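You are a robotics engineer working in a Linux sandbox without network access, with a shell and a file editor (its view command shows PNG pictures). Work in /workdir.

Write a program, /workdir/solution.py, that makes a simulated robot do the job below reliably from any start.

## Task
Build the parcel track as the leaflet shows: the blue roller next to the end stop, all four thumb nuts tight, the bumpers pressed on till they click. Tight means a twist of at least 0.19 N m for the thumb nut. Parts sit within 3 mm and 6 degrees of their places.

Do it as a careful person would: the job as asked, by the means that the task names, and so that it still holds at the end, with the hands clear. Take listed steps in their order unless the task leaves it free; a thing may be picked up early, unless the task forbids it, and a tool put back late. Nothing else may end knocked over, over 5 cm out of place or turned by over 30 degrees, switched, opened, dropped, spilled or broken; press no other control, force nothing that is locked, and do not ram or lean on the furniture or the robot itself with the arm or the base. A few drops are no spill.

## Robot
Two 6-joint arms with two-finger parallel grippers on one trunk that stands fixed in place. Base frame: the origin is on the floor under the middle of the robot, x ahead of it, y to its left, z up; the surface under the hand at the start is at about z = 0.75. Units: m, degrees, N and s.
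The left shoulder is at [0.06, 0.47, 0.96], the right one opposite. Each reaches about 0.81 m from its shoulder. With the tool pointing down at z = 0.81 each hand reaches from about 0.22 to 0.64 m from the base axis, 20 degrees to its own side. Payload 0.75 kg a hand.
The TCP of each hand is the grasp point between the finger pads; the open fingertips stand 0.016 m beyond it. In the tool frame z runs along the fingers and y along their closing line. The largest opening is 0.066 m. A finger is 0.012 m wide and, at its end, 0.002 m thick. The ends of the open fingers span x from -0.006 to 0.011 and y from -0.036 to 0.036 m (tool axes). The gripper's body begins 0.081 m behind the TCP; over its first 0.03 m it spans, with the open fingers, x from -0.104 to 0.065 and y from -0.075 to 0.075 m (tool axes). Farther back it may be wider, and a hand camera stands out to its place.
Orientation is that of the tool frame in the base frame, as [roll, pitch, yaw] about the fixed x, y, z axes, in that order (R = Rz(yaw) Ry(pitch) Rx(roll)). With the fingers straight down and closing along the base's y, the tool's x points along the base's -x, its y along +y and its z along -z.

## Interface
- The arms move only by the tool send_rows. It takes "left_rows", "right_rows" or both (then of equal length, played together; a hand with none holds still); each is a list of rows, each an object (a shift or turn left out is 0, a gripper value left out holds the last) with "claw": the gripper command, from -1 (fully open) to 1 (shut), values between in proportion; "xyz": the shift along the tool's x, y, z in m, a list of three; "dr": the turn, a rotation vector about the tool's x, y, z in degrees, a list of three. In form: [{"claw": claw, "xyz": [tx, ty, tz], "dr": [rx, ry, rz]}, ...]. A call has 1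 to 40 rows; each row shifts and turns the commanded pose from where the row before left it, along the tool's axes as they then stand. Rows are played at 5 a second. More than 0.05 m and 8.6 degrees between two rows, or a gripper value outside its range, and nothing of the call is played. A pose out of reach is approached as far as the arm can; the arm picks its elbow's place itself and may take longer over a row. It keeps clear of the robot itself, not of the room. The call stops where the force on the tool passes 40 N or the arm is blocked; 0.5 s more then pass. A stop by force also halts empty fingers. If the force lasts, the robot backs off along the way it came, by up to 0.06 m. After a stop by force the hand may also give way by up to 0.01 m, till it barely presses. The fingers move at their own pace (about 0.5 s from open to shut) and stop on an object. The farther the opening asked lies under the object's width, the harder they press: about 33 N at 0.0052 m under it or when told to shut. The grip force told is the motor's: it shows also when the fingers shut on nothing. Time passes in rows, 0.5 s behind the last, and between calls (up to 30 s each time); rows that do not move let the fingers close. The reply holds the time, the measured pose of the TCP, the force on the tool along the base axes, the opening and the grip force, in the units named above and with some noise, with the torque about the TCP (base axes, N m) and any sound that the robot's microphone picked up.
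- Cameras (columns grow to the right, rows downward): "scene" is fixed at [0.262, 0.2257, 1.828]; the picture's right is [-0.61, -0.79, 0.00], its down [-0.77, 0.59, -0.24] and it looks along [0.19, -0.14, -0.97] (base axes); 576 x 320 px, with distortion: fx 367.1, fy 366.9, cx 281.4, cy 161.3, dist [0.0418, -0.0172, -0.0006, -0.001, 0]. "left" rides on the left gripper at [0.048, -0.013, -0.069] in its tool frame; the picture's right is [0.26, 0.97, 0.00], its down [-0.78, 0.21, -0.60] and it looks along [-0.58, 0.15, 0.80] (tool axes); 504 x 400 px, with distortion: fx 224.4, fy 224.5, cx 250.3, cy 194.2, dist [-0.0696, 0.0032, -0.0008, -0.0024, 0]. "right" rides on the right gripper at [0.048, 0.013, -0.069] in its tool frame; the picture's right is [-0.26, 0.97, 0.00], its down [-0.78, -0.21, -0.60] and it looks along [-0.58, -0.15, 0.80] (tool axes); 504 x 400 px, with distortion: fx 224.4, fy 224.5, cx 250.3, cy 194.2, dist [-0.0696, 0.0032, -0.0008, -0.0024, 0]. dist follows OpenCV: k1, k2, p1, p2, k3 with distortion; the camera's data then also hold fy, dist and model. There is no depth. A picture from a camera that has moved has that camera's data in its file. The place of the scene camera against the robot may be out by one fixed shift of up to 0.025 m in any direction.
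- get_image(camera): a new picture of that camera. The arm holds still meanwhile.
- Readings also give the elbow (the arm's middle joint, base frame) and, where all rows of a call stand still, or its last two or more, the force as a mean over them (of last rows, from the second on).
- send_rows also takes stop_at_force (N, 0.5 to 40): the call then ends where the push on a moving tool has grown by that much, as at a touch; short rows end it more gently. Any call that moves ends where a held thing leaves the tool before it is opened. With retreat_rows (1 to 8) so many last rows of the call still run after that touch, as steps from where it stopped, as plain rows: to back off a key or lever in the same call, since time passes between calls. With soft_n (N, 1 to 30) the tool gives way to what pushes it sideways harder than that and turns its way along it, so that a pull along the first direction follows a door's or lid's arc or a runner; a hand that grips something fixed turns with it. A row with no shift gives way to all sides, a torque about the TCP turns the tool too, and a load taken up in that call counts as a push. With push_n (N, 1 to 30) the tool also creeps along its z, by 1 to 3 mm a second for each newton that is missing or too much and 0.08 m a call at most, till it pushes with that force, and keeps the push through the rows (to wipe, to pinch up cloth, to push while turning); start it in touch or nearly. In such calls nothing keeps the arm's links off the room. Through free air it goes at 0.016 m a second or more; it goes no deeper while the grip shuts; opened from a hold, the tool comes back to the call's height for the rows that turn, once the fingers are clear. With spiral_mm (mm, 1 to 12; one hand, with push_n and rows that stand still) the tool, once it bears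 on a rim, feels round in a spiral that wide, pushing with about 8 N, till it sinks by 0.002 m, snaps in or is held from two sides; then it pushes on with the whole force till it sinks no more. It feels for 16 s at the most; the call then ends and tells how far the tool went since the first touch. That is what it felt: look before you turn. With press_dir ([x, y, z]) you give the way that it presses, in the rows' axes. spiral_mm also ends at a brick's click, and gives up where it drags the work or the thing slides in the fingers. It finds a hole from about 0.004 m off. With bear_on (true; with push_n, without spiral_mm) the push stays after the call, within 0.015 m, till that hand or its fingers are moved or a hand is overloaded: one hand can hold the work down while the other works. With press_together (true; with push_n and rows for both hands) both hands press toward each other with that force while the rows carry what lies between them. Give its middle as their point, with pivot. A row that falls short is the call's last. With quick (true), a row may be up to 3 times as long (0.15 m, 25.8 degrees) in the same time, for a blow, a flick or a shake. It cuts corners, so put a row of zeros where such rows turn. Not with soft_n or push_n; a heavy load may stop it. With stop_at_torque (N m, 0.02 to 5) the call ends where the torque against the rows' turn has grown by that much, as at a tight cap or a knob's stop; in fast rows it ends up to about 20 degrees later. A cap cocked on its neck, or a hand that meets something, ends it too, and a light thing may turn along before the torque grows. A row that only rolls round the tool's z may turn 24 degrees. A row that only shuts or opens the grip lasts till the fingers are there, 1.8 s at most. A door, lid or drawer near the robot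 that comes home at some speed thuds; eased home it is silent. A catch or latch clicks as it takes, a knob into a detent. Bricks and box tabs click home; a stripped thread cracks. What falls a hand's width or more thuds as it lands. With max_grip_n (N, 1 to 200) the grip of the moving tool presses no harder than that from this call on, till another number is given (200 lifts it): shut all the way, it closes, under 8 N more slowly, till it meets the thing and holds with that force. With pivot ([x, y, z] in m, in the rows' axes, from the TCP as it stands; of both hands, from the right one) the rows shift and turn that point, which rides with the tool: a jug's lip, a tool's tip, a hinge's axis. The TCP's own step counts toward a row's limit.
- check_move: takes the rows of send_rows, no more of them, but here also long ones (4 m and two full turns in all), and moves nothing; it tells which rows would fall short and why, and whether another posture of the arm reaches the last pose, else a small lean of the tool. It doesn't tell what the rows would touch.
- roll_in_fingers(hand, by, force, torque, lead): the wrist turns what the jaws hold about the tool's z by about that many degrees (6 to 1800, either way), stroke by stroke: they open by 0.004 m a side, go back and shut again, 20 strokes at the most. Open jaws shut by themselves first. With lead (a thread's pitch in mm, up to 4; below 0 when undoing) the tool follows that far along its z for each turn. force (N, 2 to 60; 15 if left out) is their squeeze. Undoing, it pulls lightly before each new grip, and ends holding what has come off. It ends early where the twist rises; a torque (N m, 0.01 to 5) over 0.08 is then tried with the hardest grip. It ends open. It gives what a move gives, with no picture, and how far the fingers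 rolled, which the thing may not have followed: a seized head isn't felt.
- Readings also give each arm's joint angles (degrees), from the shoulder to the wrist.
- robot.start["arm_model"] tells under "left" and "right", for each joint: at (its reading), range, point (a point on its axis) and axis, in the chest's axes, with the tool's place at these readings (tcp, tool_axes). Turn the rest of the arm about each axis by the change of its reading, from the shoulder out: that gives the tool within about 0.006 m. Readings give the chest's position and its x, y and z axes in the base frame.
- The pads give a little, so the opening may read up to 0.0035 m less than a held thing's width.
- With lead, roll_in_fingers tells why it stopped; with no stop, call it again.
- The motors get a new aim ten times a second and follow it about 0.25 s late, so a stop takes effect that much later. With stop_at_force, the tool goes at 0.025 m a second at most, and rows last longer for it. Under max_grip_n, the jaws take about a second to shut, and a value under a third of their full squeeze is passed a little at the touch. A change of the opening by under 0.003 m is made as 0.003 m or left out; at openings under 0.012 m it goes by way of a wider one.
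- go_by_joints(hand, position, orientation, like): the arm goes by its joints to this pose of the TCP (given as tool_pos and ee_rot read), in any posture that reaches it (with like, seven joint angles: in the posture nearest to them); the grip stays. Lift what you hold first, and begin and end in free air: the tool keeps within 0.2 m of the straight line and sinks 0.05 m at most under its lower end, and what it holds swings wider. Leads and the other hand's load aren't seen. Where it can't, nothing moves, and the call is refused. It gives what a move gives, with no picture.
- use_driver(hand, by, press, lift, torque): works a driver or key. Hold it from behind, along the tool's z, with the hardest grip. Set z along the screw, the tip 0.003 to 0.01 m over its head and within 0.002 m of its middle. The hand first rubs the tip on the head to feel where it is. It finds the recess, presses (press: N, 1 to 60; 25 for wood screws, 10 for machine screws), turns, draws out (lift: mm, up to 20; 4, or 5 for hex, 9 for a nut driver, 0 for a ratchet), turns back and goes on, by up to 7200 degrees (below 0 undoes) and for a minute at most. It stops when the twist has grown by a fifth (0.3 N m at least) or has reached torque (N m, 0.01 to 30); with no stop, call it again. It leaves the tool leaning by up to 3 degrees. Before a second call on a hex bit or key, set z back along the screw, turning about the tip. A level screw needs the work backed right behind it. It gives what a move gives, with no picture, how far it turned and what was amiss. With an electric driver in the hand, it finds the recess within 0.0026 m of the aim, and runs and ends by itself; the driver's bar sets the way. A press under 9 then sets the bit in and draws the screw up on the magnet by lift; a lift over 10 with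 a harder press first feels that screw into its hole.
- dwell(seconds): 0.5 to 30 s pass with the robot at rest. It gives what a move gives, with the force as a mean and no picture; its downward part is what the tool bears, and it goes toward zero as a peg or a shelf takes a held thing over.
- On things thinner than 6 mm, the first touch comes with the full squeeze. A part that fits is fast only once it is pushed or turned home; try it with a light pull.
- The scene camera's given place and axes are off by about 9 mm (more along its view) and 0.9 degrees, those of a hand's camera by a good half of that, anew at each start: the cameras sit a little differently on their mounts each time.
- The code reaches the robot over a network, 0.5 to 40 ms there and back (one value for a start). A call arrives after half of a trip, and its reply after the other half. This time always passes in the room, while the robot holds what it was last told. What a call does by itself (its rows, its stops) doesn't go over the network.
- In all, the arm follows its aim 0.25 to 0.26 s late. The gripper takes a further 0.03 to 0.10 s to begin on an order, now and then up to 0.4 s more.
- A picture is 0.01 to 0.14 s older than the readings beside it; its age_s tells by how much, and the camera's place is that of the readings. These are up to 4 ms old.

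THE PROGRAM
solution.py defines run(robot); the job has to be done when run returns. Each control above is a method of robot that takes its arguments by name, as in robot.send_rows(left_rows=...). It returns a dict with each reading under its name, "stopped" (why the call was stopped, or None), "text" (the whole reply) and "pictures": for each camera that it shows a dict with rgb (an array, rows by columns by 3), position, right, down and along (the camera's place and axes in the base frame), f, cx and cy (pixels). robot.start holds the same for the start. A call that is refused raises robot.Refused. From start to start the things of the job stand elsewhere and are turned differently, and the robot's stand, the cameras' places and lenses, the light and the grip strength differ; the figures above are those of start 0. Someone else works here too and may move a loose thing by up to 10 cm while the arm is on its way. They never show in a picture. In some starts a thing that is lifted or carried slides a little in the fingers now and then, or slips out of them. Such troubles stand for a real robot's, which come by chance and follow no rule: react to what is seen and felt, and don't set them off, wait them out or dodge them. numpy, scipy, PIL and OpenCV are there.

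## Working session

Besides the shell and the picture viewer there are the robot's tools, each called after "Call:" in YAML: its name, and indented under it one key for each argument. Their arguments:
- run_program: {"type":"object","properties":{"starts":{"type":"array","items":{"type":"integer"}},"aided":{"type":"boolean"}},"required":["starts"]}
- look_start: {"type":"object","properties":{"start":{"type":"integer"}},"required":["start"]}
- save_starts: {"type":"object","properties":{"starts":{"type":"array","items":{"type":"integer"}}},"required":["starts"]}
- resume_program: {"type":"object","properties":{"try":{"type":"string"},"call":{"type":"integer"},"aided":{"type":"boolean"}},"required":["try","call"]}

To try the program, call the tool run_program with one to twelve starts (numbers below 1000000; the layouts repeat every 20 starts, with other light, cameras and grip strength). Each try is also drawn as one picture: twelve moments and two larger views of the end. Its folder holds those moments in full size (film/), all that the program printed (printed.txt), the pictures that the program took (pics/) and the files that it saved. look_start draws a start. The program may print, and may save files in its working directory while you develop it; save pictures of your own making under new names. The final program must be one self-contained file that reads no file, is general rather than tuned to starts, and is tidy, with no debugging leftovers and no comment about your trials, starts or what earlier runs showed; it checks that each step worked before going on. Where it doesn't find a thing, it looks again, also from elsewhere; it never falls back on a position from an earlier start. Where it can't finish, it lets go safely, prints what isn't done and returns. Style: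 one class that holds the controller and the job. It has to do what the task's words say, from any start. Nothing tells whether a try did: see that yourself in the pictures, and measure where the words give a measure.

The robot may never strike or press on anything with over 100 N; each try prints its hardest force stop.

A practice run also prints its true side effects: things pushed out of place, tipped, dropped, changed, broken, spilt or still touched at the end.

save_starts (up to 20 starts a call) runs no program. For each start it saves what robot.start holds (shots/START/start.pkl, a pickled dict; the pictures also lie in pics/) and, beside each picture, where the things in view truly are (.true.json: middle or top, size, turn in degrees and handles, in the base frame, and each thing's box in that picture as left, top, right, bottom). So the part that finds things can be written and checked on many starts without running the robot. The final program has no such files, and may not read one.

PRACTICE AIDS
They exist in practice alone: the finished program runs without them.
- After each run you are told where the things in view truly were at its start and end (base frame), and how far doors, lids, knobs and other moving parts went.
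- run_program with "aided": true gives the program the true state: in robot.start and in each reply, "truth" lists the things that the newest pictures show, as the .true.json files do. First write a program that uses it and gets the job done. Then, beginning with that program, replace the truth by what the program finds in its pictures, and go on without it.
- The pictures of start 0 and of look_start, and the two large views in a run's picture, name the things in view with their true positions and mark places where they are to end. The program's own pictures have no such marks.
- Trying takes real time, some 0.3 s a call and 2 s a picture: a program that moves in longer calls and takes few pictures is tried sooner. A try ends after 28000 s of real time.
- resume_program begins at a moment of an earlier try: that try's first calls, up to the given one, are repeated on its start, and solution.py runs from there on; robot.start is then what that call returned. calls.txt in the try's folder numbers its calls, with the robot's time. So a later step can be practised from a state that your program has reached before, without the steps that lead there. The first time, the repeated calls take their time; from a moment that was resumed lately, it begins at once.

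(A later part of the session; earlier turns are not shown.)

```bash
cd /workdir && cat src/e_core.py
```

```text
# ---------------------------------------------------------------- controller and job

SLACK = np.radians([0.1, 0.15, 0.2, 0.35, 0.3, 0.35])
SLIP, SLIDE = spread((5, 0.5, 4), (1, 8, 1)), spread((4, 0.5, 4), (0.5, 2, 0.5))
SHOVE, ASKEW, SIZE_DOUBT = spread((6, 6, 0.2), (0.2, 0.2, 5)), spread((3, 3, 7), 3), 0.02
LINE_OF_SIGHT = unit((-0.3, 0, 1))
CELL, MARGINS = 0.0015, (0.0015, 0.003, 0.006, 0.012)
MAP_CORNER, MAP_SHAPE = np.array([0.0, -0.75]), (680, 1000)


class ParcelTrack:
    """Builds the parcel track.

    One Kalman filter holds the errors of both arms and of all cameras together with the poses of the frame and
    the parts; every picture is matched against the parts' edges and refines it. The arms are driven joint by
    joint with their friction allowed for. A step that fails raises RuntimeError."""

    def __init__(self, robot):
        self.robot = robot
        self.bodies, self.cov = {}, np.zeros((0, 0))
        self.q, self.aim, self.command, self.opening, self.claw, self.mount = {}, {}, {}, {}, {}, {}
        self.bias = {hand: np.zeros((2, 6)) for hand in HANDS}
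        self.held, self.adrift = dict.fromkeys(HANDS), dict.fromkeys(HANDS, False)
        self.heard, self.mirages, self.frame_seen = "", [], False
        self.read(robot.start)
        for hand in HANDS:
            given = make_view(robot.start["pictures"][hand])["given"]
            self.mount[hand] = inverse(self.reading(robot.start, hand)) @ given
            self.add(hand + " base", None, shoulder(hand), spread(2, 0.3))
            self.add(hand, hand + " base", None, np.diag(np.r_[np.radians([1.5, 1.5, 1.5, 3, 2, 3.5]), SLACK] ** 2), offset=np.zeros(12))
            self.add(hand + " camera", hand, self.mount[hand], spread(4.5, 0.4))
            self.claw[hand] = -1.0
        self.add("scene camera", None, make_view(robot.start["pictures"]["scene"])["given"], spread(12, 0.8))
        self.add("frame", None, pose((0.55, 0, RAIL_TOP)), np.zeros((6, 6)), solids=frame_solids())
        self.add("bench", None, self.where("frame"), np.zeros((6, 6)), solids=bench_solids())

    # ------------------------------------------------------------ where things are

    def add(self, name, parent, T, cov, **more):
        span = slice(len(self.cov), len(self.cov) + len(cov))
        self.cov = block_diag(self.cov, cov)
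        self.bodies[name] = dict(parent=parent, pose=T, span=span, **more)

    def put(self, name, parent, T, mm, degrees, axes=np.eye(3)):
        """Forget what was known of a part; it is now at T on parent, give or take so much along the axes."""
        body, P = self.bodies[name], self.where(parent)
        cov = spread(mm, degrees, P[:3, :3].T @ axes)
        spins = KINDS[body["kind"]]["spins"] if "kind" in body else None
        if spins is not None:
            axis = P[:3, :3].T @ T[:3, :3] @ spins
            keep = block_diag(np.eye(3), np.eye(3) - np.outer(axis, axis))
            cov = keep @ cov @ keep
        self.cov[body["span"]] = self.cov[:, body["span"]] = 0
        self.cov[body["span"], body["span"]] = cov
        body.update(parent=parent, pose=inverse(P) @ T)

    def locate(self, name):
        """A body's pose in the room, and how the filter's errors move it."""
        if name is None:
            return np.eye(4), np.zeros((6, len(self.cov)))
        body = self.bodies[name]
        P, G = self.locate(body["parent"])
        local, own = body["pose"], np.eye(6)
        if name in HANDS:
            local, J = chain(self.q[name] + self.offset(name))
            own = np.hstack([J, J])
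        T = P @ local
        G = lever(T[:3, 3] - P[:3, 3]) @ G
        G[:, body["span"]] += block_diag(P[:3, :3], P[:3, :3]) @ own
        return T, G

    def where(self, name):
        return self.locate(name)[0]

    def offset(self, hand):
        return self.bodies[hand]["offset"].reshape(2, 6).sum(0)

    def tool_at(self, hand, q):
        return self.bodies[hand + " base"]["pose"] @ chain(q + self.offset(hand))[0]

    def solve(self, hand, T):
        """The joint readings at which the tool truly is at T, or None."""
        q = joints_for(inverse(self.bodies[hand + " base"]["pose"]) @ T)
        if q is not None:
            q = q - self.offset(hand)
            if (q > JOINT_RANGE[0]).all() and (q < JOINT_RANGE[1]).all():
                return q

    def reach(self, hand, T, slack=0.004):
        """The joint readings for T or, where that is just out of reach, for a pose a little nearer."""
        inward = unit((shoulder(hand)[:3, 3] - T[:3, 3] + WRIST * T[:3, 2]) * (1, 1, 0))
        for shift in np.linspace(0, slack, 26):
            q = self.solve(hand, pose(shift * inward) @ T)
            if q is not None:
                return q
        raise RuntimeError(f"the {hand} arm cannot reach there")

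    def parts(self, *kinds):
        return [name for name, body in self.bodies.items()
                if body.get("kind") in (kinds or KINDS) and not body.get("lost")]

    def round(self, name):
        return KINDS[self.bodies[name]["kind"]]["spins"] is EZ

    def ends(self, name):
        """The two points of a part, in its own axes, at which it meets the frame."""
        return np.outer((-1, 1), EX) * min(STUD_Y, KINDS[self.bodies[name]["kind"]]["size"][0] / 2)

    def things(self, without=()):
        names = [name for name in ["frame"] + self.parts() if name not in without]
        return [(self.bodies[name]["solids"], self.where(name)) for name in names]

    def gripper(self, hand):
        return finger(1, self.opening[hand]) + finger(-1, self.opening[hand]) + palm(hand)

    def jostle(self):
        """The frame stands loose, so that work on it may have moved it a little."""
        span = self.bodies["frame"]["span"]
        self.cov[span, span] += spread((0.4, 0.4, 0), (0, 0, 0.12))

    # ------------------------------------------------------------ seeing

    def picture(self, eye):
        """A new picture, with a mask over what the grippers hide."""
        view = make_view(self.robot.get_image(camera=eye)["pictures"][eye])
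        if eye in HANDS:
            self.follow(eye, self.q[eye], view["given"] @ inverse(self.mount[eye]))
        view.update(name=eye + " camera", grippers=[(self.gripper(hand), self.where(hand)) for hand in HANDS])
        view["blind"] = view["robot"] = silhouette(view, self.where(view["name"]), view["grippers"], 4)
        return view

    def setting(self, view, name):
        """All else that may show around a body in a picture."""
        view["blind"] = view["robot"] * (self.bodies[name]["parent"] not in HANDS)
        return self.things([name]) + [(self.bodies["bench"]["solids"], self.where("bench"))] + view["grippers"]

    def measure(self, view, name, least=0.4, doubt=None, solids=None, others=None):
        """Match a body's edges in a picture and let the filter learn from it; tells the share that matched.

        doubt is the covariance of a slip or shove, which is believed only where it explains more edges."""
        (camera, Gc), (T, Gt), body = self.locate(view["name"]), self.locate(name), self.bodies[name]
        H, span = Gt - lever(T[:3, 3] - camera[:3, 3]) @ Gc, body["span"]
        prior = H @ self.cov @ H.T + spread(0.15, 0.05)
        targets, others, shifted = [(solids or body["solids"], T)], others or self.setting(view, name), False
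        fit = align(view, camera, targets, others, T[:3, 3], prior)
        if doubt is not None:
            wide = prior + H[:, span] @ doubt @ H[:, span].T
            rival = align(view, camera, targets, others, T[:3, 3], wide)
            shifted = rival["share"] > fit["share"] + 0.12 and rival["count"] > fit["count"] + 6
            fit, prior = (rival, wide) if shifted else (fit, prior)
        view.update(fit=fit, shifted=shifted)
        if fit["share"] < least or fit["count"] < 14:
            return 0.0
        if shifted:
            self.cov[span, span] += doubt
        ray = fit["middle"] - camera[:3, 3]
        self.learn(H, prior, fit, np.r_[ray, 0, 0, 0] * SIZE_DOUBT * ("kind" in body))
        return fit["share"]

    def learn(self, H, prior, fit, unsure):
        """Update the filter from a fit that may be off by some multiple of the twist unsure."""
        information, sureness = fit["information"], np.linalg.inv(prior)
        evidence = (sureness + information) @ fit["twist"]
        discount = np.eye(6) - np.outer(information @ unsure, unsure) / (1 + unsure @ information @ unsure)
        after = np.linalg.inv(sureness + discount @ information)
        gain = self.cov @ H.T @ sureness
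        self.cov -= gain @ (prior - after) @ gain.T
        self.cov = (self.cov + self.cov.T) / 2
        change = gain @ after @ discount @ evidence
        for body in self.bodies.values():
            if "offset" in body:
                body["offset"] += change[body["span"]]
            else:
                body["pose"] = motion(change[body["span"]], body["pose"][:3, 3]) @ body["pose"]

    def trace(self, view, name):
        """Look for a long part's ends all along its line, and take it to be there if they show clearly better."""
        body, camera, others = self.bodies[name], self.where(view["name"]), self.setting(view, name)
        best, first = (0.0, 0.0), view["fit"]
        for shift in np.arange(-9, 10) * 0.012:
            T = self.where(name) @ pose(shift * EX)
            fit = align(view, camera, [(body["solids"], T)], others, T[:3, 3], spread((5, 1, 1), 0.4, T[:3, :3]), 200)
            if (fit["share"] > max(0.45, first["share"] + 0.1) and fit["ends"] > max(0.35, first["ends"] + 0.2)
                    and fit["count"] > 1.1 * first["count"] + 4):
                best = max(best, (fit["share"] + fit["ends"], shift + fit["twist"][:3] @ T[:3, 0]))
        if abs(best[1]) > 0.004:
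            body["pose"] = body["pose"] @ pose(best[1] * EX)
            self.cov[body["span"], body["span"]] += spread((5, 0, 0), 0, body["pose"][:3, :3])
            return self.measure(view, name)

    def look(self, eye, name, wary=True):
        """Take a picture and measure the frame and a part in it; tells how well the part matched."""
        view = self.picture(eye)
        self.measure(view, "frame")
        self.frame_seen |= view["fit"]["share"] > 0.33
        doubt = SHOVE if name not in self.held.values() else SLIDE if self.round(name) else SLIP
        share = self.measure(view, name, doubt=doubt if wary else None)
        if wary and self.held[eye] != name and not self.round(name) and view["fit"]["ends"] < 0.4:
            share = self.trace(view, name) or share
            share = share if view["fit"]["ends"] > 0.2 else min(share, 0.45)
        return share

    # ------------------------------------------------------------ moving

    @staticmethod
    def reading(reply, hand):
        return pose(reply[hand + "_tool_pos"],
                    Rotation.from_euler("xyz", reply[hand + "_ee_rot"], degrees=True).as_matrix())

    def follow(self, hand, q, T):
        """Take over joint readings, sharpened by the finer reading T of the tool's pose."""
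        tool, J = chain(q)
        weight = np.array([1 / 0.00012] * 3 + [1 / 0.0007] * 3)
        miss = difference(inverse(shoulder(hand)) @ T, tool)
        q = q + np.linalg.lstsq(np.vstack([J * weight[:, None], np.eye(6) / 0.0007]),
                                np.r_[miss * weight, np.zeros(6)], rcond=None)[0]
        if hand in self.bodies:
            body = self.bodies[hand]
            slack = slice(body["span"].start + 6, body["span"].stop)
            fade = np.exp(-np.linalg.norm(q - self.q[hand]) / np.radians(40))
            body["offset"][6:] *= fade
            self.cov[slack] *= fade
            self.cov[:, slack] *= fade
            self.cov[slack, slack] += (1 - fade ** 2) * np.diag(SLACK ** 2)
        self.q[hand] = q

    def read(self, reply):
        for hand in HANDS:
            q = np.radians(np.delete(reply[hand + "_joint angles"], 2)) * SENSE[hand]
            self.follow(hand, q, self.reading(reply, hand))
            self.opening[hand] = reply[hand + "_opening"]
        self.last = reply
        self.heard += "".join(line for line in reply["text"].lower().splitlines() if "heard" in line)

    def band(self, hand, q):
        return friction_band(q) + self.bias[hand]

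    def jump(self, hand, q):
        """Go by joints, which also tells anew what the arm is commanded to."""
        aim = q - self.band(hand, q).mean(0)
        T = shoulder(hand) @ chain(aim)[0]
        self.read(self.robot.go_by_joints(
            hand=hand, position=T[:3, 3].tolist(), like=np.insert(np.degrees(aim) * SENSE[hand], 2, 0).tolist(),
            orientation=Rotation.from_matrix(T[:3, :3]).as_euler("xyz", degrees=True).tolist()))
        self.believe(hand, aim)
        self.adrift[hand] = False

    def believe(self, hand, aim):
        self.aim[hand], self.command[hand] = aim, chain(aim)[0]

    def send(self, hand, aims, claws=None, free=True):
        """Play joint commands as rows, one or more for each, rounded as the robot rounds them.

        Being stopped is a failure only where the way should have been free."""
        rows, aim, T = [], self.aim[hand], self.command[hand]
        for goal, claw in zip(aims, claws or [None] * len(aims)):
            goal = np.r_[goal[:2], max(goal[2], STRAIGHTEST), goal[3:]]
            whole = difference(chain(goal)[0], chain(aim)[0])
            n = int(max(np.linalg.norm(whole[:3]) / 0.044, np.linalg.norm(whole[3:]) / 0.14)) + 1
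            self.claw[hand] = float(self.claw[hand] if claw is None else claw)
            for aim in np.linspace(aim, goal, n + 1)[1:]:
                step = inverse(T) @ chain(aim)[0] if np.abs(whole).max() > 1e-9 else np.eye(4)
                xyz, dr = np.round(step[:3, 3], 4), np.round(np.degrees(rotvec(step[:3, :3])), 2)
                T = T @ motion(np.r_[xyz, np.radians(dr)])
                rows.append(dict(xyz=xyz.tolist(), dr=dr.tolist(), claw=self.claw[hand]))
        for first in range(0, len(rows), 40):
            self.read(self.robot.send_rows(**{hand + "_rows": rows[first:first + 40]}))
            self.adrift[hand] |= bool(self.last["stopped"]) or "out of reach" in self.last["text"]
            if self.last["stopped"]:
                self.believe(hand, self.q[hand])
                if free:
                    raise RuntimeError(f"the {hand} arm was stopped: {self.last['stopped']}")
                return
        self.aim[hand], self.command[hand] = aim, T

    def lead(self, hand, path, start=None, aim=None):
        """Commands that drag the joints along a path against their friction, and the way each moved last."""
        at = self.q[hand] if start is None else start
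        aim, way, aims = self.aim[hand] if aim is None else aim, np.zeros(6), []
        for q in path:
            moves = np.abs(q - at) > DEAD_ZONE
            turned = np.where(moves, np.sign(q - at), way)
            low, high = self.band(hand, q)
            lag = np.where(turned > 0, low, high)
            ready = np.where(turned != way, at - lag, aim)
            if len(path) > 1 and not aims and np.abs(ready - aim).max() > 0.004:
                aims.append(ready)
            at, way = np.where(moves, q, at), turned
            aim = np.where(way != 0, at - lag, aim)
            aims.append(aim)
        return aims, way

    def drive(self, hand, path, free=True, claw=None, pause=0):
        """Follow a path of joint readings, after so many rows' pause for the fingers. In free air, the miss tells
        the joints' friction or, once the robot has cut a command short, what the arm is commanded to."""
        aims, way = self.lead(hand, path)
        aims = [self.aim[hand]] * pause + aims + aims[-1:]
        self.send(hand, aims, [claw] * len(aims), free)
        miss = (self.q[hand] - path[-1]) * (way != 0)
        if free and self.adrift[hand]:
            self.believe(hand, self.aim[hand] + 0.8 * miss)
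        elif free and np.degrees(path[-1][2]) > STRAIGHT + 22:
            self.bias[hand] += np.clip(miss, -0.009, 0.009) * np.where(way > 0, [[0.3], [0.12]], [[0.12], [0.3]])
            self.bias[hand] = np.clip(self.bias[hand], -0.015, 0.015)

    def line(self, hand, A, B, step):
        """Joint readings along the straight way from pose A to pose B."""
        twist = difference(B, A)
        n = int(max(np.linalg.norm(twist[:3]), 0.2 * np.linalg.norm(twist[3:])) / step) + 1
        path = [self.solve(hand, motion(twist * s, A[:3, 3]) @ A) for s in np.arange(1, n) / n]
        return [q for q in path if q is not None] + [self.reach(hand, B)]

    def glide(self, hand, T, step=0.008, free=True, claw=None):
        self.drive(hand, self.line(hand, self.where(hand), T, step), free, claw)

    def miss(self, hand, T):
        """How far the fingers, or the ends of what they hold, are from where they would be with the tool at T."""
        points, name = 0.03 * np.array([EX, -EX, EY, -EY]), self.held[hand]
        if name:
            points = carry(self.bodies[name]["pose"], self.ends(name))
        return np.linalg.norm((carry(T, points) - carry(self.where(hand), points)) * (1, 1, 0.3), axis=1).max()

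    def settle(self, hand, T, tolerance=0.0012, tries=5):
        """Correct the tool's pose till it is at T."""
        for _ in range(tries):
            if self.miss(hand, T) > tolerance:
                self.glide(hand, T, 0.005)

    def press(self, hand, newtons):
        """Bear down on what the hand is blocked by, and ease what it feels of a sideways push."""
        felt = np.r_[self.last[hand + "_contact_force"], self.last[hand + "_torque"]]
        excess = (felt - np.r_[newtons * EZ, 0, 0, 0]) * (0.6, 0.6, 1, 0.3, 0.3, 0.3)
        aims = list(self.aim[hand] + np.outer((0.35, 0.7, 1, 1), chain(self.q[hand])[1].T @ excess / STIFFNESS))
        self.send(hand, aims, free=False)

    def relax(self, hand):
        """Stop bearing on anything, without moving."""
        self.send(hand, [self.q[hand] - self.band(hand, self.q[hand]).mean(0)] * 2, free=False)

    def comes_up(self, hand):
        """Whether the hand, with what it holds, follows a pull upward before more than its friction is felt."""
        low = self.where(hand)
        for height in (0.005, 0.008, 0.011):
            self.glide(hand, raised(low, height), 0.003, free=False)
            if self.where(hand)[2, 3] > low[2, 3] + 0.0025:
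                break
            if self.last[hand + "_contact_force"][2] < -9:
                return False
        return True

    def jaws(self, hand, opening):
        self.send(hand, [self.aim[hand]] * 3, [claw_for(opening)] * 3)

    # ------------------------------------------------------------ keeping clear

    def relief(self, without=()):
        """Height maps of all that stands on the bench, grown by each of the margins."""
        without = [*without, *self.held.values()]
        behind = MAP_CORNER[0] + CELL * np.arange(MAP_SHAPE[0]) - self.where("bench")[0, 3]
        profile = np.interp(behind, [0.121, 0.122, 0.151, 0.153, 0.175, 0.28], [0, 0.027, 0.027, 0.105, 0.105, 0.4])
        heights = np.repeat(MAT_TOP + profile[:, None], MAP_SHAPE[1], 1).astype(np.float32)
        for solids, T in self.things(without):
            for solid in solids:
                cells = (carry(T, solid["hull"])[:, :2] - MAP_CORNER) / CELL
                (i, j), (k, m) = np.clip([cells.min(0), cells.max(0) + 2], 0, MAP_SHAPE).astype(int)
                spots = np.moveaxis(np.mgrid[i:k, j:m], 0, -1).reshape(-1, 2) * CELL + MAP_CORNER
                eye = np.r_[T[:2, 3], 100.0]
                rays = np.c_[spots - eye[:2], np.full(len(spots), RAIL_TOP - 100)] / (100 - RAIL_TOP)
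                tops = 100 - cast([([solid], T)], eye, rays)[0].reshape(k - i, m - j)
                heights[i:k, j:m] = np.maximum(heights[i:k, j:m], tops)
        return np.stack([cv2.dilate(heights, disc(round(margin / CELL))) + margin for margin in MARGINS], -1)

    @staticmethod
    def intrusion(relief, points):
        """How deep the points reach into each margin."""
        i, j = np.clip(np.round((points[:, :2] - MAP_CORNER) / CELL).astype(int), 0, np.subtract(MAP_SHAPE, 1)).T
        return np.maximum(relief[i, j] - points[:, 2:], 0).max(0)

    @staticmethod
    def fingers_skin(opening):
        one = FINGER_SKIN + (0, opening / 2, 0)
        return np.vstack([one, one * (1, -1, 1)])

    def effort(self, hand, T, relief=None, opening=0.066):
        """How awkward a tool pose is: stretched arm, strained wrist, tight space. Infinite where it won't do."""
        q = self.solve(hand, T)
        if q is None:
            return np.inf
        bend, roll, pitch, twist = np.degrees(q[2:]) - (STRAIGHT, 0, 0, 0)
        if bend < 19.5 or pitch < 12 or abs(twist) > 160 or abs(roll) > 135:
            return np.inf
        cost = (max(0, 45 - bend) / 18) ** 2 + (max(0, 28 - bend) / 2.5) ** 2
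        cost += (max(0, 40 - pitch) / 15) ** 2 + (twist / 140) ** 6 + (roll / 110) ** 4
        if T[0, 3] < TRUNK_FRONT + 0.16:
            points = carry(shoulder(hand) @ chain(q)[0], np.vstack([PALM_SKIN[hand], self.fingers_skin(opening)[::9]]))
            clearance = np.maximum(points[:, 0] - TRUNK_FRONT, points[:, 2] - TRUNK_TOP).min()
            cost += (max(0, 0.02 - clearance) / 0.008) ** 2 if clearance > -0.005 else np.inf
        if relief is not None:
            tips = self.intrusion(relief, carry(T, self.fingers_skin(opening)))
            body = self.intrusion(relief, carry(T, PALM_SKIN[hand]))
            if tips[0] > 0.0005 or body[1] > 0:
                return np.inf
            cost += np.minimum(tips / 0.003, 1) @ (0, 2, 0.4, 0) + np.minimum(body / 0.005, 1) @ (0, 0, 3, 1)
        return cost

    def travel(self, hand, T, claw=None):
        """Take the tool to T over everything in between, no higher than need be."""
        goal, start, relief, name = self.reach(hand, T, 0.01), self.where(hand), self.relief(), self.held[hand]
        cloud = [self.fingers_skin(self.opening[hand])[::2], PALM_SKIN[hand]]
        if name:
            cloud.append(carry(self.bodies[name]["pose"], skin(self.bodies[name]["solids"], 0.005)))
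        elif claw is not None:
            cloud.append(self.fingers_skin(0.033 * (1 - claw))[::2])
        cloud = np.vstack(cloud)

        def sweep(a, b):
            poses = [self.tool_at(hand, q) for q in np.linspace(a, b, 7)]
            size = sum(max(np.linalg.norm(d[:3]) / 0.03, np.linalg.norm(d[3:]) / 0.1)
                       for d in map(difference, poses[1:], poses))
            n = int(1.15 * size) + 2
            return [a + (b - a) * (s - np.sin(2 * np.pi * s) / 12) for s in np.arange(1, n + 1) / n]

        for height in min(start[2, 3], T[2, 3]) + np.arange(0, 0.3, 0.012):
            first, second = (self.reach(hand, raised(A, max(0, height - A[2, 3])), 0.1) for A in (start, T))
            depth = np.array([self.intrusion(relief, carry(self.tool_at(hand, q), cloud))
                              for q in np.linspace(first, second, 2 * len(sweep(first, second)) + 1)])
            short = np.abs(second - first).max() < 0.12
            if not depth[:, 2 if short else 3].any():
                corners = [self.q[hand], first, second, goal]
                legs = [sweep(a, b) for a, b in zip(corners, corners[1:]) if np.abs(b - a).max() > 0.002]
                path = [q for leg in legs for q in leg + leg[-1:]] + [goal]
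                return self.drive(hand, path, claw=claw)
        raise RuntimeError(f"the {hand} arm finds no free way")

    def home(self, hand):
        return pose((0.3, 0.56 * SIDE[hand], 0.95), turn(EZ, 15 * SIDE[hand]) @ DOWN)

    def at_home(self, hand):
        return np.linalg.norm(self.where(hand)[:3, 3] - self.home(hand)[:3, 3]) < 0.05

    def park(self, hand):
        if not self.at_home(hand):
            self.travel(hand, self.home(hand))
        if self.adrift[hand]:
            self.jump(hand, self.solve(hand, self.home(hand)))
```

```bash
cd /workdir && sed -n 1,270p src/f_job.py
```

```text
    # ------------------------------------------------------------ finding things

    def find_fingers(self, hand):
        """Find out how the hand camera sits against the fingers."""
        for attempt, opening in enumerate((0.066, 0.04, 0.066, 0.05, 0.066, 0.04)):
            if attempt in (2, 4):
                self.jump(hand, self.solve(hand, self.home(hand) @ pose(rotation=turn(EY, -12 * attempt))))
            self.jaws(hand, opening)
            view = self.picture(hand)
            view["blind"] = 0 * view["robot"]
            backdrop = [([box((-9, 9), (-9, 9), (0.3, 0.4), "table", edges=False)], self.where(hand))]
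            tips = [finger(side, self.opening[hand])[0] for side in (1, -1)]
            share = self.measure(view, hand, 0.75, solids=tips, others=backdrop)
            if share and attempt % 2:
                return self.jaws(hand, 0.066)
        raise RuntimeError(f"the {hand} camera does not show its fingers")

    def gaze(self, hand, target, distance, heading, pitch):
        """The tool pose from which the hand camera looks at a point past the fingertips."""
        R = turn(EZ, heading) @ turn(EY, -pitch) @ DOWN
        return pose(target - R @ (self.mount[hand][:3, 3] + distance * LINE_OF_SIGHT), R)

    def find_frame(self):
        """Find the frame from above or, failing that, with a hand camera."""
        frame = self.bodies["frame"]
        for eye in ("scene", "scene", "left", "right"):
            if eye in HANDS:
                self.jump(eye, self.solve(eye, pose((0.36, 0.1 * SIDE[eye], 1.05), DOWN)))
            view = self.picture(eye)
            camera, region, found = self.where(view["name"]), ((0.35, 0.75), (-0.25, 0.25)), False
            turns = [turn(EZ, yaw) for yaw in range(-15, 16, 3)]
            for _, T in search(view, camera, frame["solids"], RAIL_TOP, region, turns, 0.004)[:3]:
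                if not found:
                    self.put("frame", None, T, (15, 15, 0.2), (0.05, 0.05, 1.5))
                    if not self.parts():
                        self.bodies["bench"]["pose"] = T
                    found = self.measure(view, "frame", 0.4)
            if eye in HANDS:
                self.jump(eye, self.solve(eye, self.home(eye)))
            if found:
                return
        raise RuntimeError("the frame is nowhere to be seen")

    def face(self, hand, target, distance, axis=EZ, without=(), dip=0.65):
        """Point the hand camera at something, across a level axis if one is given, from where the arm is at ease
        and clear of the other hand. Tells the pose taken, which differs from those without, or None."""
        relief, tool, gripper = self.relief(), self.where(other(hand)), self.gripper(other(hand))
        cloud, options = np.vstack([self.fingers_skin(0.066)[::6], PALM_SKIN[hand][::2]]), []
        for more, heading, pitch in itertools.product(np.arange(5) * 0.03, range(-120, 121, 12), range(0, 61, 10)):
            T = self.gaze(hand, target, distance + more, heading, pitch)
            ray = T[:3, :3] @ LINE_OF_SIGHT
            if SIDE[hand] * ray[1] < 0.2 and all(ray @ U[:3, :3] @ LINE_OF_SIGHT < 0.9 for U in without):
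                cost = 30 * more + 9 * (ray[:2] @ axis[:2]) ** 2 + 25 * (ray[2] + dip) ** 2
                options.append((cost + self.effort(hand, T), T))
        for cost, T in sorted(options, key=cheapest):
            if np.isfinite(cost) and self.effort(hand, T, relief) < self.effort(hand, T) + 0.5:
                way = [self.tool_at(hand, q) for q in np.linspace(self.solve(hand, T), self.q[hand], 8)[:5]]
                if all(gap(gripper, carry(inverse(raised(tool, height)) @ U, cloud)) > 0.03
                       for U in way for height in (0, -0.04, 0.02)):
                    self.travel(hand, T, claw=-1)
                    return T

    def missing(self, *kinds):
        """Those of the kinds of which some parts are unaccounted for."""
        return [kind for kind in kinds or KINDS if len(self.parts(kind)) < KINDS[kind]["count"]]

    def spot(self, view, region=MAT):
        """Enter the missing parts that show in a picture, within a region of the bench."""
        from_above, bench = view["name"] == "scene camera", self.where("bench")
        xs, ys = bench[:2, 3:] + np.clip(region, *np.add(MAT, (0.005, -0.005)).T[..., None])
        cuts = np.linspace(*ys, 5 if from_above else 3)
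        for kind in self.missing():
            shape, camera, tries = KINDS[kind], self.where(view["name"]), 0
            view["blind"] = view["robot"] | silhouette(view, camera, self.things(), 1)
            hits = [hit for strip in zip(cuts, cuts[1:]) for height, turns in postures(kind, not from_above)
                    for hit in search(view, camera, shape["solids"], MAT_TOP + height, (xs, strip), turns,
                                      0.0025, bench, (0.08, 0.25, 1) if kind == "steel" else (1, 1, 1))]
            for score, T in sorted(hits, key=cheapest, reverse=True):
                if score < shape["score"] - 0.03 * (not from_above) or tries > 10 or not self.missing(kind):
                    break
                refuted = any(k == kind and np.linalg.norm(T[:3, 3] - at) < 0.015 for k, at in self.mirages)
                if (from_above and refuted) or self.taken(kind, T):
                    continue
                name, tries = self.enter(kind, T), tries + 1
                if kind != "steel" or not from_above:
                    least = 0.45 if from_above or kind == "steel" else 0.55
                    sure = self.measure(view, name, least)
                    self.bodies[name]["lost"] = not sure or self.taken(kind, self.where(name), name)

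    def seek(self, *kinds, dip=0.92):
        """Look for missing parts all over the mat with the hand cameras."""
        for y, x in itertools.product((0.33, 0.11, -0.33, -0.11), (-0.17, 0.02)):
            if self.missing(*kinds):
                hand, target = HANDS[y < 0], carry(self.where("bench"), (x, y, MAT_TOP - RAIL_TOP))
                self.park(other(hand))
                if self.face(hand, target, 0.26, dip=dip) is not None:
                    view = self.picture(hand)
                    self.measure(view, "frame")
                    self.spot(view, np.add.outer((x, y), (-0.14, 0.14)))

    def survey(self):
        """Find the frame and the parts on the mat anew, from above; what doesn't show stays where it was last seen."""
        for hand in HANDS:
            self.park(hand)
        known = []
        for name in self.loose():
            if self.bodies[name]["parent"] is None:
                known.append((self.bodies[name]["kind"], self.where(name)))
                self.bodies[name]["lost"] = True
        view = self.picture("scene")
        if not self.measure(view, "frame", 0.3, SHOVE):
            self.find_frame()
        self.spot(view)
        for kind, T in known:
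            if self.missing(kind) and not self.taken(kind, T):
                self.enter(kind, T)

    def taken(self, kind, T, itself=None):
        """Whether a part at T would lie where something else is known to be."""
        spine = carry(T, np.outer(np.linspace(-0.4, 0.4, 9), EX) * KINDS[kind]["size"][0])
        for name in ["frame"] + [name for name in self.parts() if name != itself]:
            size = (0.168, 0.4) if name == "frame" else KINDS[self.bodies[name]["kind"]]["size"][:2]
            offsets = carry(inverse(level(self.where(name), "frame")), spine)[:, :2]
            if (np.abs(offsets) < np.array(size) / 2 + 0.006).all(1).any():
                return True
        return False

    def enter(self, kind, T):
        name = next((name for name, body in self.bodies.items() if body.get("kind") == kind and body["lost"]),
                    f"{kind} {len(self.parts(kind)) + 1}")
        if name not in self.bodies:
            self.add(name, None, T, np.zeros((6, 6)), kind=kind, solids=KINDS[kind]["solids"])
        self.bodies[name].update(lost=False, fitted=False)
        self.put(name, None, T, (4.5, 4.5, 0.3), (0.3, 0.3, 4))
        return name

    def learn_arm(self, hand):
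        """Look at the frame from several sides, which tells the arm's errors."""
        F, side, seen = self.where("frame"), SIDE[hand], 0
        for x, y, distance, heading, pitch in ((-0.03, 0.03, 0.3, -15, 10), (-0.04, 0.08, 0.2, -55, 5),
                                               (-0.02, 0.1, 0.18, 10, 35), (-0.04, 0.02, 0.17, -45, 40),
                                               (-0.06, 0.13, 0.16, -95, 25)):
            T = self.gaze(hand, carry(F, (x, side * y, 0)), distance, side * heading, pitch)
            while self.effort(hand, T) > 3 and T[0, 3] > 0.2:
                T = pose((-0.015, 0.008 * side, 0)) @ T
            if self.solve(hand, T) is not None:
                self.travel(hand, T)
                view = self.picture(hand)
                seen += bool(self.measure(view, "frame", 0.45))
        if seen < 2:
            raise RuntimeError(f"the {hand} camera cannot make out the frame")

    def prepare(self):
        for hand in HANDS:
            self.jump(hand, self.solve(hand, self.home(hand)))
        for hand in HANDS:
            self.find_fingers(hand)
        self.find_frame()
        for hand in HANDS[::-1]:
            self.learn_arm(hand)
            self.park(hand)
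        self.bodies["bench"]["pose"] = self.where("frame")
        self.spot(self.picture("scene"))
        self.seek()

    # ------------------------------------------------------------ picking and placing

    def grasps(self, kind, passing=False, roll=0):
        """Grasps to choose from, the easiest first; for passing a part on, only such as leave room on it."""
        offsets = dict(stop=(0, 0.025, 0.05), guide=(0, 0.025, 0.045, 0.065), nut=(0,), bumper=(0,)).get(
            kind, (0, 0.012, 0.024, 0.036))
        rises = dict(steel=(0, 0.003), blue=(0, 0.003), nut=(0, 0.003, 0.006)).get(kind, (0,))
        leans = [*range(0, 45, 5), *np.arange(45, 59, 2.5)] if KINDS[kind]["spins"] is EZ else range(0, 51, 10)
        options = [((lean / 35) ** 2 + (offset / 0.03) ** 2 + rise / 0.003,
                    raised(grasp(kind, lean, -offset - (kind == "nut") * rise / 3, r), rise))
                   for lean in leans for offset in offsets for rise in rises for r in {roll, -roll}
                   if not passing or (lean >= 20 and offset >= offsets[2])]
        return sorted(options, key=cheapest)

    def room(self, kind, G=np.eye(4)):
        """The opening with which the fingers come to a part and leave it."""
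        return self.width(kind, G) + (0.008 if KINDS[kind]["spins"] is EX else 0.011)

    @staticmethod
    def width(kind, G):
        """How wide a part is between the fingers of a grasp."""
        size = KINDS[kind]["size"]
        return size[1] if KINDS[kind]["spins"] is not None else size[1] * abs(G[1, 1]) + size[2] * abs(G[2, 1])

    def stance(self, hand, kind, T, G, relief):
        """The least awkward way for a hand with grasp G to have a part at T: its effort, and the part's pose."""
        options, opening = [], self.room(kind, G)
        for S in variants(kind):
            cost = self.effort(hand, T @ S @ G, None, opening) + (np.arccos(np.clip(S[2, 2], -1, 1)) / 0.4) ** 2
            if np.isfinite(cost) and self.solve(hand, T @ S @ raised(G, 0.035)) is not None:
                options.append((cost, T @ S))
        best = (np.inf, None)
        for cost, U in sorted(options, key=cheapest):
            if cost < best[0]:
                cost += self.effort(hand, U @ G, relief, opening) - self.effort(hand, U @ G, None, opening)
                best = min(best, (cost, U), key=cheapest)
        return best

    def plan(self, hand, name, places, **which):
        """The best grasp for having a part at all of these places: its effort, itself, and the part's first pose."""
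        kind, relief, best = self.bodies[name]["kind"], self.relief([name]), (np.inf, None, None)
        for cost, G in self.grasps(kind, **which):
            for T in places[::-1]:
                if cost < best[0]:
                    more, U = self.stance(hand, kind, T, G, relief)
                    cost += more
            if cost < best[0]:
                best = (cost, G, U)
        return best

    def lying(self, name):
        return level(self.where(name), self.bodies[name]["kind"])

    def axis(self, name):
        """The direction of a long part's length, or of a round part's bore."""
        return self.where(name)[:3, 2 if KINDS[self.bodies[name]["kind"]]["spins"] is EZ else 0]

    def holds(self, hand, name):
        width = self.width(self.bodies[name]["kind"], inverse(self.where(name)) @ self.where(hand))
        return width - 0.0045 < self.opening[hand] < width + 0.003

    def grip(self, hand, name, G, back):
        """From a look at a part, close in on it along back and take it with grasp G."""
        opening = self.room(self.bodies[name]["kind"], G)
        self.glide(hand, self.where(name) @ pose(0.022 * back) @ G, claw=claw_for(opening))
        self.settle(hand, self.where(name) @ pose(0.022 * back) @ G, 0.0015)
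        self.glide(hand, self.where(name) @ G, 0.005)
        self.settle(hand, self.where(name) @ G, 0.0012, 3)
        self.jaws(hand, 0)
        if not self.holds(hand, name):
            if self.opening[hand] < 0.002 and self.bodies[name]["parent"] is None:
                self.mirages.append((self.bodies[name]["kind"], self.where(name)[:3, 3]))
            self.jaws(hand, opening)
            self.glide(hand, self.where(name) @ pose(0.035 * back) @ G)
            raise RuntimeError(f"the grip on {name} failed")

    def seize(self, hand, name, G, U):
        """Go to a part that is at U, look at it, from the side too if it shows badly, and shut the fingers on it."""
        body, poses, up = self.bodies[name], [], U[2, :3] if self.round(name) else EZ
        body["pose"], hover = inverse(self.where(body["parent"])) @ U, pose(0.035 * up) @ G
        self.travel(hand, U @ hover, claw=-1)
        seen = self.look(hand, name)
        while seen < 0.5 and len(poses) < 2:
            T = self.face(hand, self.where(name)[:3, 3], 0.16, self.axis(name), poses)
            if T is None:
                break
            poses.append(T)
            seen = max(seen, self.look(hand, name))
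        if not seen:
            body["lost"] = True
            self.mirages.append((body["kind"], U[:3, 3]))
            raise RuntimeError(f"{name} is not where it was")
        if self.miss(hand, self.where(name) @ hover) > 0.012:
            self.travel(hand, self.where(name) @ hover)
            self.look(hand, name)
        self.grip(hand, name, G, up)

    def pick(self, hand, name, G, U):
        if self.bodies[name]["parent"] is None:
            self.bodies[name]["rest"] = U
        self.seize(hand, name, G, U)
        self.attach(hand, name)
        self.glide(hand, raised(self.where(hand), 0.03))

    def meeting(self, giver, name, grip, G):
```

```bash
cd /workdir && sed -n 271,520p src/f_job.py
```

```text
        """Where a long part can pass from grasp grip to the other hand's grasp G: the effort, the part's pose,
        and the turn between the two hands' ideas of its axes."""
        kind, relief, best = self.bodies[name]["kind"], self.relief([name]), (np.inf, None, None)
        facing = turn(EZ, 180 * (G[0, 3] * grip[0, 3] > 0))
        cloud = np.vstack([self.fingers_skin(0.066), self.fingers_skin(self.room(kind, G)), PALM_SKIN[other(giver)]])
        gripper = finger(1, self.width(kind, grip)) + finger(-1, self.width(kind, grip)) + palm(giver)
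        spins = []
        for spin in range(-80, 81, 10) if KINDS[kind]["spins"] is EX else [0]:
            S = pose(rotation=facing @ turn(EX, spin))
            clearance = min(gap(gripper, carry(inverse(grip) @ S @ G @ pose((0, 0, -back)), cloud))
                            for back in (0, 0.02, 0.04))
            spins += [(max(0, 0.025 - clearance) / 0.005, S)] * int(clearance > 0.008)
        surface = skin(KINDS[kind]["solids"], 0.008)
        for yaw, y, height, x, roll in itertools.product((0, -20, 20), (0, -0.07, 0.07), (0.05, 0.07, 0.09),
                                                         (0.13, 0.17, 0.22), range(-50, 51, 10)):
            R = turn(EZ, yaw + 90 * SIDE[giver] * np.sign(grip[0, 3])) @ turn(EX, roll)
            H = pose((self.where("frame")[0, 3] - x, y, MAT_TOP + height), R)
            base = 15 * height + abs(yaw) / 30 + abs(y) * 7 + 3 * (H @ grip)[2, 1] ** 2
            if base < best[0] and not self.intrusion(relief, carry(H, surface)).any():
                base += self.effort(giver, H @ grip, relief, 0.05)
                for cost, S in spins:
                    cost += base + 3 * (H @ S @ G)[2, 1] ** 2
                    if cost < best[0]:
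                        best = min(best, (cost + self.effort(other(giver), H @ S @ G, relief, 0.05), H, S),
                                   key=cheapest)
        return best

    def hand_over(self, giver, taker, name, G):
        """Pass a long part from hand to hand, low over the mat; G is the taker's grasp."""
        body = self.bodies[name]
        grip = inverse(body["pose"])
        cost, H, S = self.meeting(giver, name, grip, G)
        if H is None:
            raise RuntimeError(f"the hands cannot meet to pass {name} on")
        self.travel(giver, H @ grip)
        self.look(giver, name)
        body["pose"] = body["pose"] @ S
        hover = self.where(name) @ G @ pose((0, 0, -0.04))
        self.travel(taker, pose((0, 0.07 * SIDE[taker], 0)) @ hover, claw=-1)
        self.glide(taker, hover, 0.015)
        if not self.look(taker, name):
            self.glide(taker, pose((0, 0.07 * SIDE[taker], 0)) @ hover, 0.015)
            raise RuntimeError(f"{name} does not show in the other hand")
        self.grip(taker, name, G, -G[:3, 2])
        self.jaws(giver, self.opening[giver] + 0.018)
        self.held[giver] = None
        self.attach(taker, name)
        self.glide(giver, self.where(giver) @ pose((0, 0, -0.035)))
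        self.glide(giver, pose((0, 0.07 * SIDE[giver], 0.01)) @ self.where(giver), 0.02)
        self.park(giver)

    def fetch(self, name, goal, hands=HANDS):
        """Get a part into a hand that can bring it to the goal, and tell which that is."""
        kind, here = self.bodies[name]["kind"], self.lying(name)
        direct = {hand: self.plan(hand, name, [here, goal]) for hand in hands}
        hand = min(hands, key=lambda h: direct[h][0])
        ways = [(direct[hand][0], hand, None)]
        if direct[hand][0] > 4 and KINDS[kind]["spins"] is not EZ:
            for giver, taker in (HANDS, HANDS[::-1]):
                first = self.plan(giver, name, [here], passing=True)
                for roll in (0, 43) if kind == "guide" and first[1] is not None else (0,):
                    second = self.plan(taker, name, [goal], passing=True, roll=roll)
                    cost = first[0] / 2 + second[0] + roll / 15
                    if cost < min(ways, key=cheapest)[0]:
                        cost += self.meeting(giver, name, first[1], second[1])[0] / 3
                        ways.append((cost, taker, (giver, first, second)))
        cost, hand, passing = min(ways, key=cheapest)
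        if not np.isfinite(cost):
            raise RuntimeError(f"neither hand can bring {name} to its place")
        picker, first = passing[:2] if passing else (hand, direct[hand])
        self.park(other(picker))
        self.pick(picker, name, *first[1:])
        if passing:
            self.hand_over(picker, hand, name, passing[2][1])
        return hand

    def attach(self, hand, name):
        """The fingers have shut on a part, which centres it and squares it to them."""
        tool = self.where(hand)
        local = inverse(tool) @ self.where(name)
        along = self.axis(name) @ tool[:3, :3]
        square = Rotation.align_vectors([along * (1, 0, 1)], [along])[0].as_matrix()
        local = pose(local[:3, 3] * (1, 0, 1), square @ local[:3, :3])
        self.put(name, hand, tool @ local, (1.2, 0.4, 1.2), (0.8, 2, 0.8), tool[:3, :3])
        self.held[hand] = name

    def release(self, hand, name, parent, T):
        """Let go of a part that is to come to rest at T, and draw back."""
        kind, G = self.bodies[name]["kind"], inverse(self.bodies[name]["pose"])
        up = unit(np.cross(self.where(name)[:3, 0], self.where(hand)[:3, 1])) if KINDS[kind]["spins"] is not EZ else EZ
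        self.relax(hand)
        self.jaws(hand, self.room(kind, G))
        self.held[hand] = None
        self.put(name, parent, T, 1.5, 1.2)
        self.glide(hand, pose(0.035 * up * np.sign(up[2])) @ self.where(hand), 0.006)

    def line_up(self, hand, name, seat, entry, U=None):
        """Bring a held part just over its seat; returns the tool's pose for a shift of the part from that seat.

        The other hand's camera comes to watch a long part from the side."""
        body = self.bodies[name]
        for relief in (self.relief(), self.relief() - 0.004, None):
            if U is None:
                U = self.stance(hand, body["kind"], self.where("frame") @ seat, inverse(body["pose"]), relief)[1]
        if U is None:
            raise RuntimeError(f"the {hand} hand cannot bring {name} to its place")
        turned = inverse(self.where("frame")) @ U

        def over(height, aside=(0, 0)):
            return self.where("frame") @ pose((*aside, height)) @ turned @ inverse(body["pose"])

        self.travel(hand, over(entry + 0.016))
        if KINDS[body["kind"]]["spins"] is not EZ:
            self.face(other(hand), self.landmark(other(hand), name, seat), 0.17, self.axis(name))
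        self.frame_seen = False
        for attempt in range(3):
            self.watch(hand, name)
            if self.miss(hand, over(entry + 0.006)) < 0.002:
                break
            if not attempt:
                self.settle(hand, over(entry + 0.013), 0.003, 1)
            self.glide(hand, over(entry + 0.006), 0.005)
            self.settle(hand, over(entry + 0.006))
        if not self.frame_seen:
            raise RuntimeError("the frame is not where it was")
        return over

    def landmark(self, hand, name, seat):
        """The point to look at when a part goes into its seat: its middle or, of a guide, the hand's own end."""
        own_end = SIDE[hand] * STUD_Y * (self.bodies[name]["kind"] == "guide")
        return carry(self.where("frame"), seat[:3, 3] + (0, own_end, 0.01))

    def watch(self, hand, name, touched=False):
        """Look how a held part sits in the fingers and over the frame; a touch may have turned it in them."""
        if not self.holds(hand, name):
            raise RuntimeError(f"{name} has slipped out of the {hand} hand")
        body, attended = self.bodies[name], not self.at_home(other(hand))
        if touched or attended:
            swing = lever(body["pose"][:3, 3] - (0, 0, 0.011))
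            play = spread((1, 0, 0.7) if attended else (0.3, 0, 0.3), (0, 2 if touched else 1, 0))
            self.cov[body["span"], body["span"]] += swing @ play @ swing.T
        from_aside = attended and self.look(other(hand), name)
        self.look(hand, name, wary=not from_aside)

    def ends_over(self, name, seat):
        """Where a part's two ends are from the middle of its seat, in the frame's axes."""
        return carry(inverse(self.where("frame")) @ self.where(name), self.ends(name)) - seat[:3, 3]

    def height_over(self, name, seat):
        return self.ends_over(name, seat)[:, 2].max()

    def lower(self, hand, name, seat, over, height, aside):
        """Whether a held part goes down to a height over its seat."""
        self.glide(hand, over(height - 0.0045, aside), 0.004, free=False)
        self.watch(hand, name, touched=True)
        return self.height_over(name, seat) < height

    def thread(self, hand, name, seat, entry, heights):
        """Lower a held part into its seat by stages. Where it lands on the rim, lift it and try a little aside;
        a part that spans the rails also gives way to the rail on which one end has caught."""
        over, shift = self.line_up(hand, name, seat, entry), 0.0
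        body = self.bodies[name]
        spans, lie = body["kind"] in ("steel", "blue", "stop"), self.axis(name) @ self.where(hand)[:3, :3]
        for attempt in range(14):
            aside = beside(attempt) * (0.3 if spans else 1, 1) + (shift, 0)
            self.settle(hand, over(entry + 0.004, aside), 0.001)
            if all(self.lower(hand, name, seat, over, height, aside * (height == heights[0])) for height in heights):
                return
            low, high = sorted(self.ends_over(name, seat), key=lambda end: end[2])
            if spans and high[2] > low[2] + 0.003:
                shift = np.clip(shift - 0.0011 * np.sign(high[0]), -0.003, 0.003)
            self.glide(hand, raised(self.where(hand), entry + 0.004 - (low[2] + high[2]) / 2), 0.005, free=False)
            if self.axis(name) @ self.where(hand)[:3, :3] @ lie < np.cos(np.radians(20)):
                raise RuntimeError(f"{name} has turned in the fingers")
            self.glide(hand, over(entry + 0.008), 0.005)
            self.watch(hand, name, touched=True)
        raise RuntimeError(f"{name} does not go into its place")

    def sits(self, name, seat):
        """Whether both ends of a part are at their places in a seat."""
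        ends = carry(inverse(seat) @ inverse(self.where("frame")) @ self.where(name), self.ends(name))
        if KINDS[self.bodies[name]["kind"]]["spins"] is EZ:
            return np.linalg.norm(ends.mean(0)) < 0.004
        return (np.abs(np.abs(ends) - np.abs(self.ends(name))) < (0.004, 0.003, 0.0027)).all()

    def confirm(self, hand, name, seat):
        """See that a part sits in its seat, if need be from other sides too."""
        poses, seated = [], self.where("frame") @ seat
        for attempt in range(3):
            if attempt:
                self.park(other(hand))
                T = self.face(hand, self.landmark(hand, name, seat), 0.15, self.axis(name), poses)
                poses += [] if T is None else [T]
            view = self.picture(hand if self.at_home(other(hand)) else other(hand))
            self.measure(view, "frame")
            self.put(name, "frame", self.where("frame") @ seat, 1.0, 0.6)
            if self.measure(view, name, 0.4, ASKEW):
                seated = self.where(name)
                if self.sits(name, seat):
                    self.put(name, "frame", self.where("frame") @ seat, 1.0, 0.6)
                    self.bodies[name]["fitted"] = True
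                    return
        self.put(name, "frame", seated, 3, 2)
        raise RuntimeError(f"{name} does not sit in its place")

    def free_spots(self, name, relief):
        """Where a part can be laid down: where it came from or, but for the end stop, on the mat before the frame."""
        body = self.bodies[name]
        shape, spots = KINDS[body["kind"]], [body["rest"]] if "rest" in body else []
        if body["kind"] == "stop":
            return spots
        half = shape["size"][2] / 2
        footprint = skin(shape["solids"], 0.005) * (1, 1, 0) + (0, 0, 0.0125 - half)
        spots += [self.where("bench") @ pose((x, y, MAT_TOP - RAIL_TOP + half), turn(EZ, 90))
                  for x in np.arange(-0.131, -0.22, -0.021) for y in np.arange(-0.24, 0.25, 0.04)]
        return [T for T in spots if not self.intrusion(relief, carry(T, footprint)).any()]

    def set_down(self, hand, name, next_grasp=None, spots=None):
        """Lay a held part on a free spot, which suits the (hand, grasp) that is to take it next. Where its grasp
        won't do for that, it falls the last millimetres, or lands on one end and swings level in the fingers."""
        body, relief, best = self.bodies[name], self.relief(), (np.inf, None, None)
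        kind, spots = body["kind"], spots or self.free_spots(name, relief)
        tilts = [] if self.round(name) else [(0.002, tilt) for tilt in (-12, 12, -24, 24, -36, 36)]
        for drop, tilt in [(0, 0), (0.006, 0), *tilts, (0.012, 0), (0.02, 0)]:
            swing = motion(np.r_[0, 0, 0, np.radians(tilt) * EY], (0, 0, 0.011))
            for T in spots:
                cost, U = self.stance(hand, kind, raised(T, drop), inverse(body["pose"]) @ swing, relief)
                if next_grasp and cost < best[0]:
                    cost += min(99, self.stance(next_grasp[0], kind, T, next_grasp[1], relief)[0])
                best = min(best, (cost, U, T), key=cheapest)
            if best[1] is not None:
                break
        _, U, T = best
        if U is None:
            raise RuntimeError(f"there is no room to put {name} down")
        above = 0.03 + 0.7 * KINDS[kind]["size"][0] * np.sin(np.radians(abs(tilt)))
        self.travel(hand, raised(U, above) @ inverse(body["pose"]) @ swing)
        for attempt in range(8):
            self.watch(hand, name, touched=bool(attempt))
            low = pose((*3 * beside(attempt), -0.002)) @ U @ inverse(body["pose"]) @ swing
            self.settle(hand, raised(low, above), 0.002, 2)
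            self.glide(hand, low, 0.004, free=False)
            if self.where(hand)[2, 3] < low[2, 3] + 0.007 or tilt or attempt == 7:
                break
            self.glide(hand, raised(low, above), 0.006)
        body["pose"] = inverse(swing) @ body["pose"]
        self.release(hand, name, None, pose(np.r_[self.where(name)[:2, 3], T[2, 3]], U[:3, :3]))
        self.look(hand, name)
```

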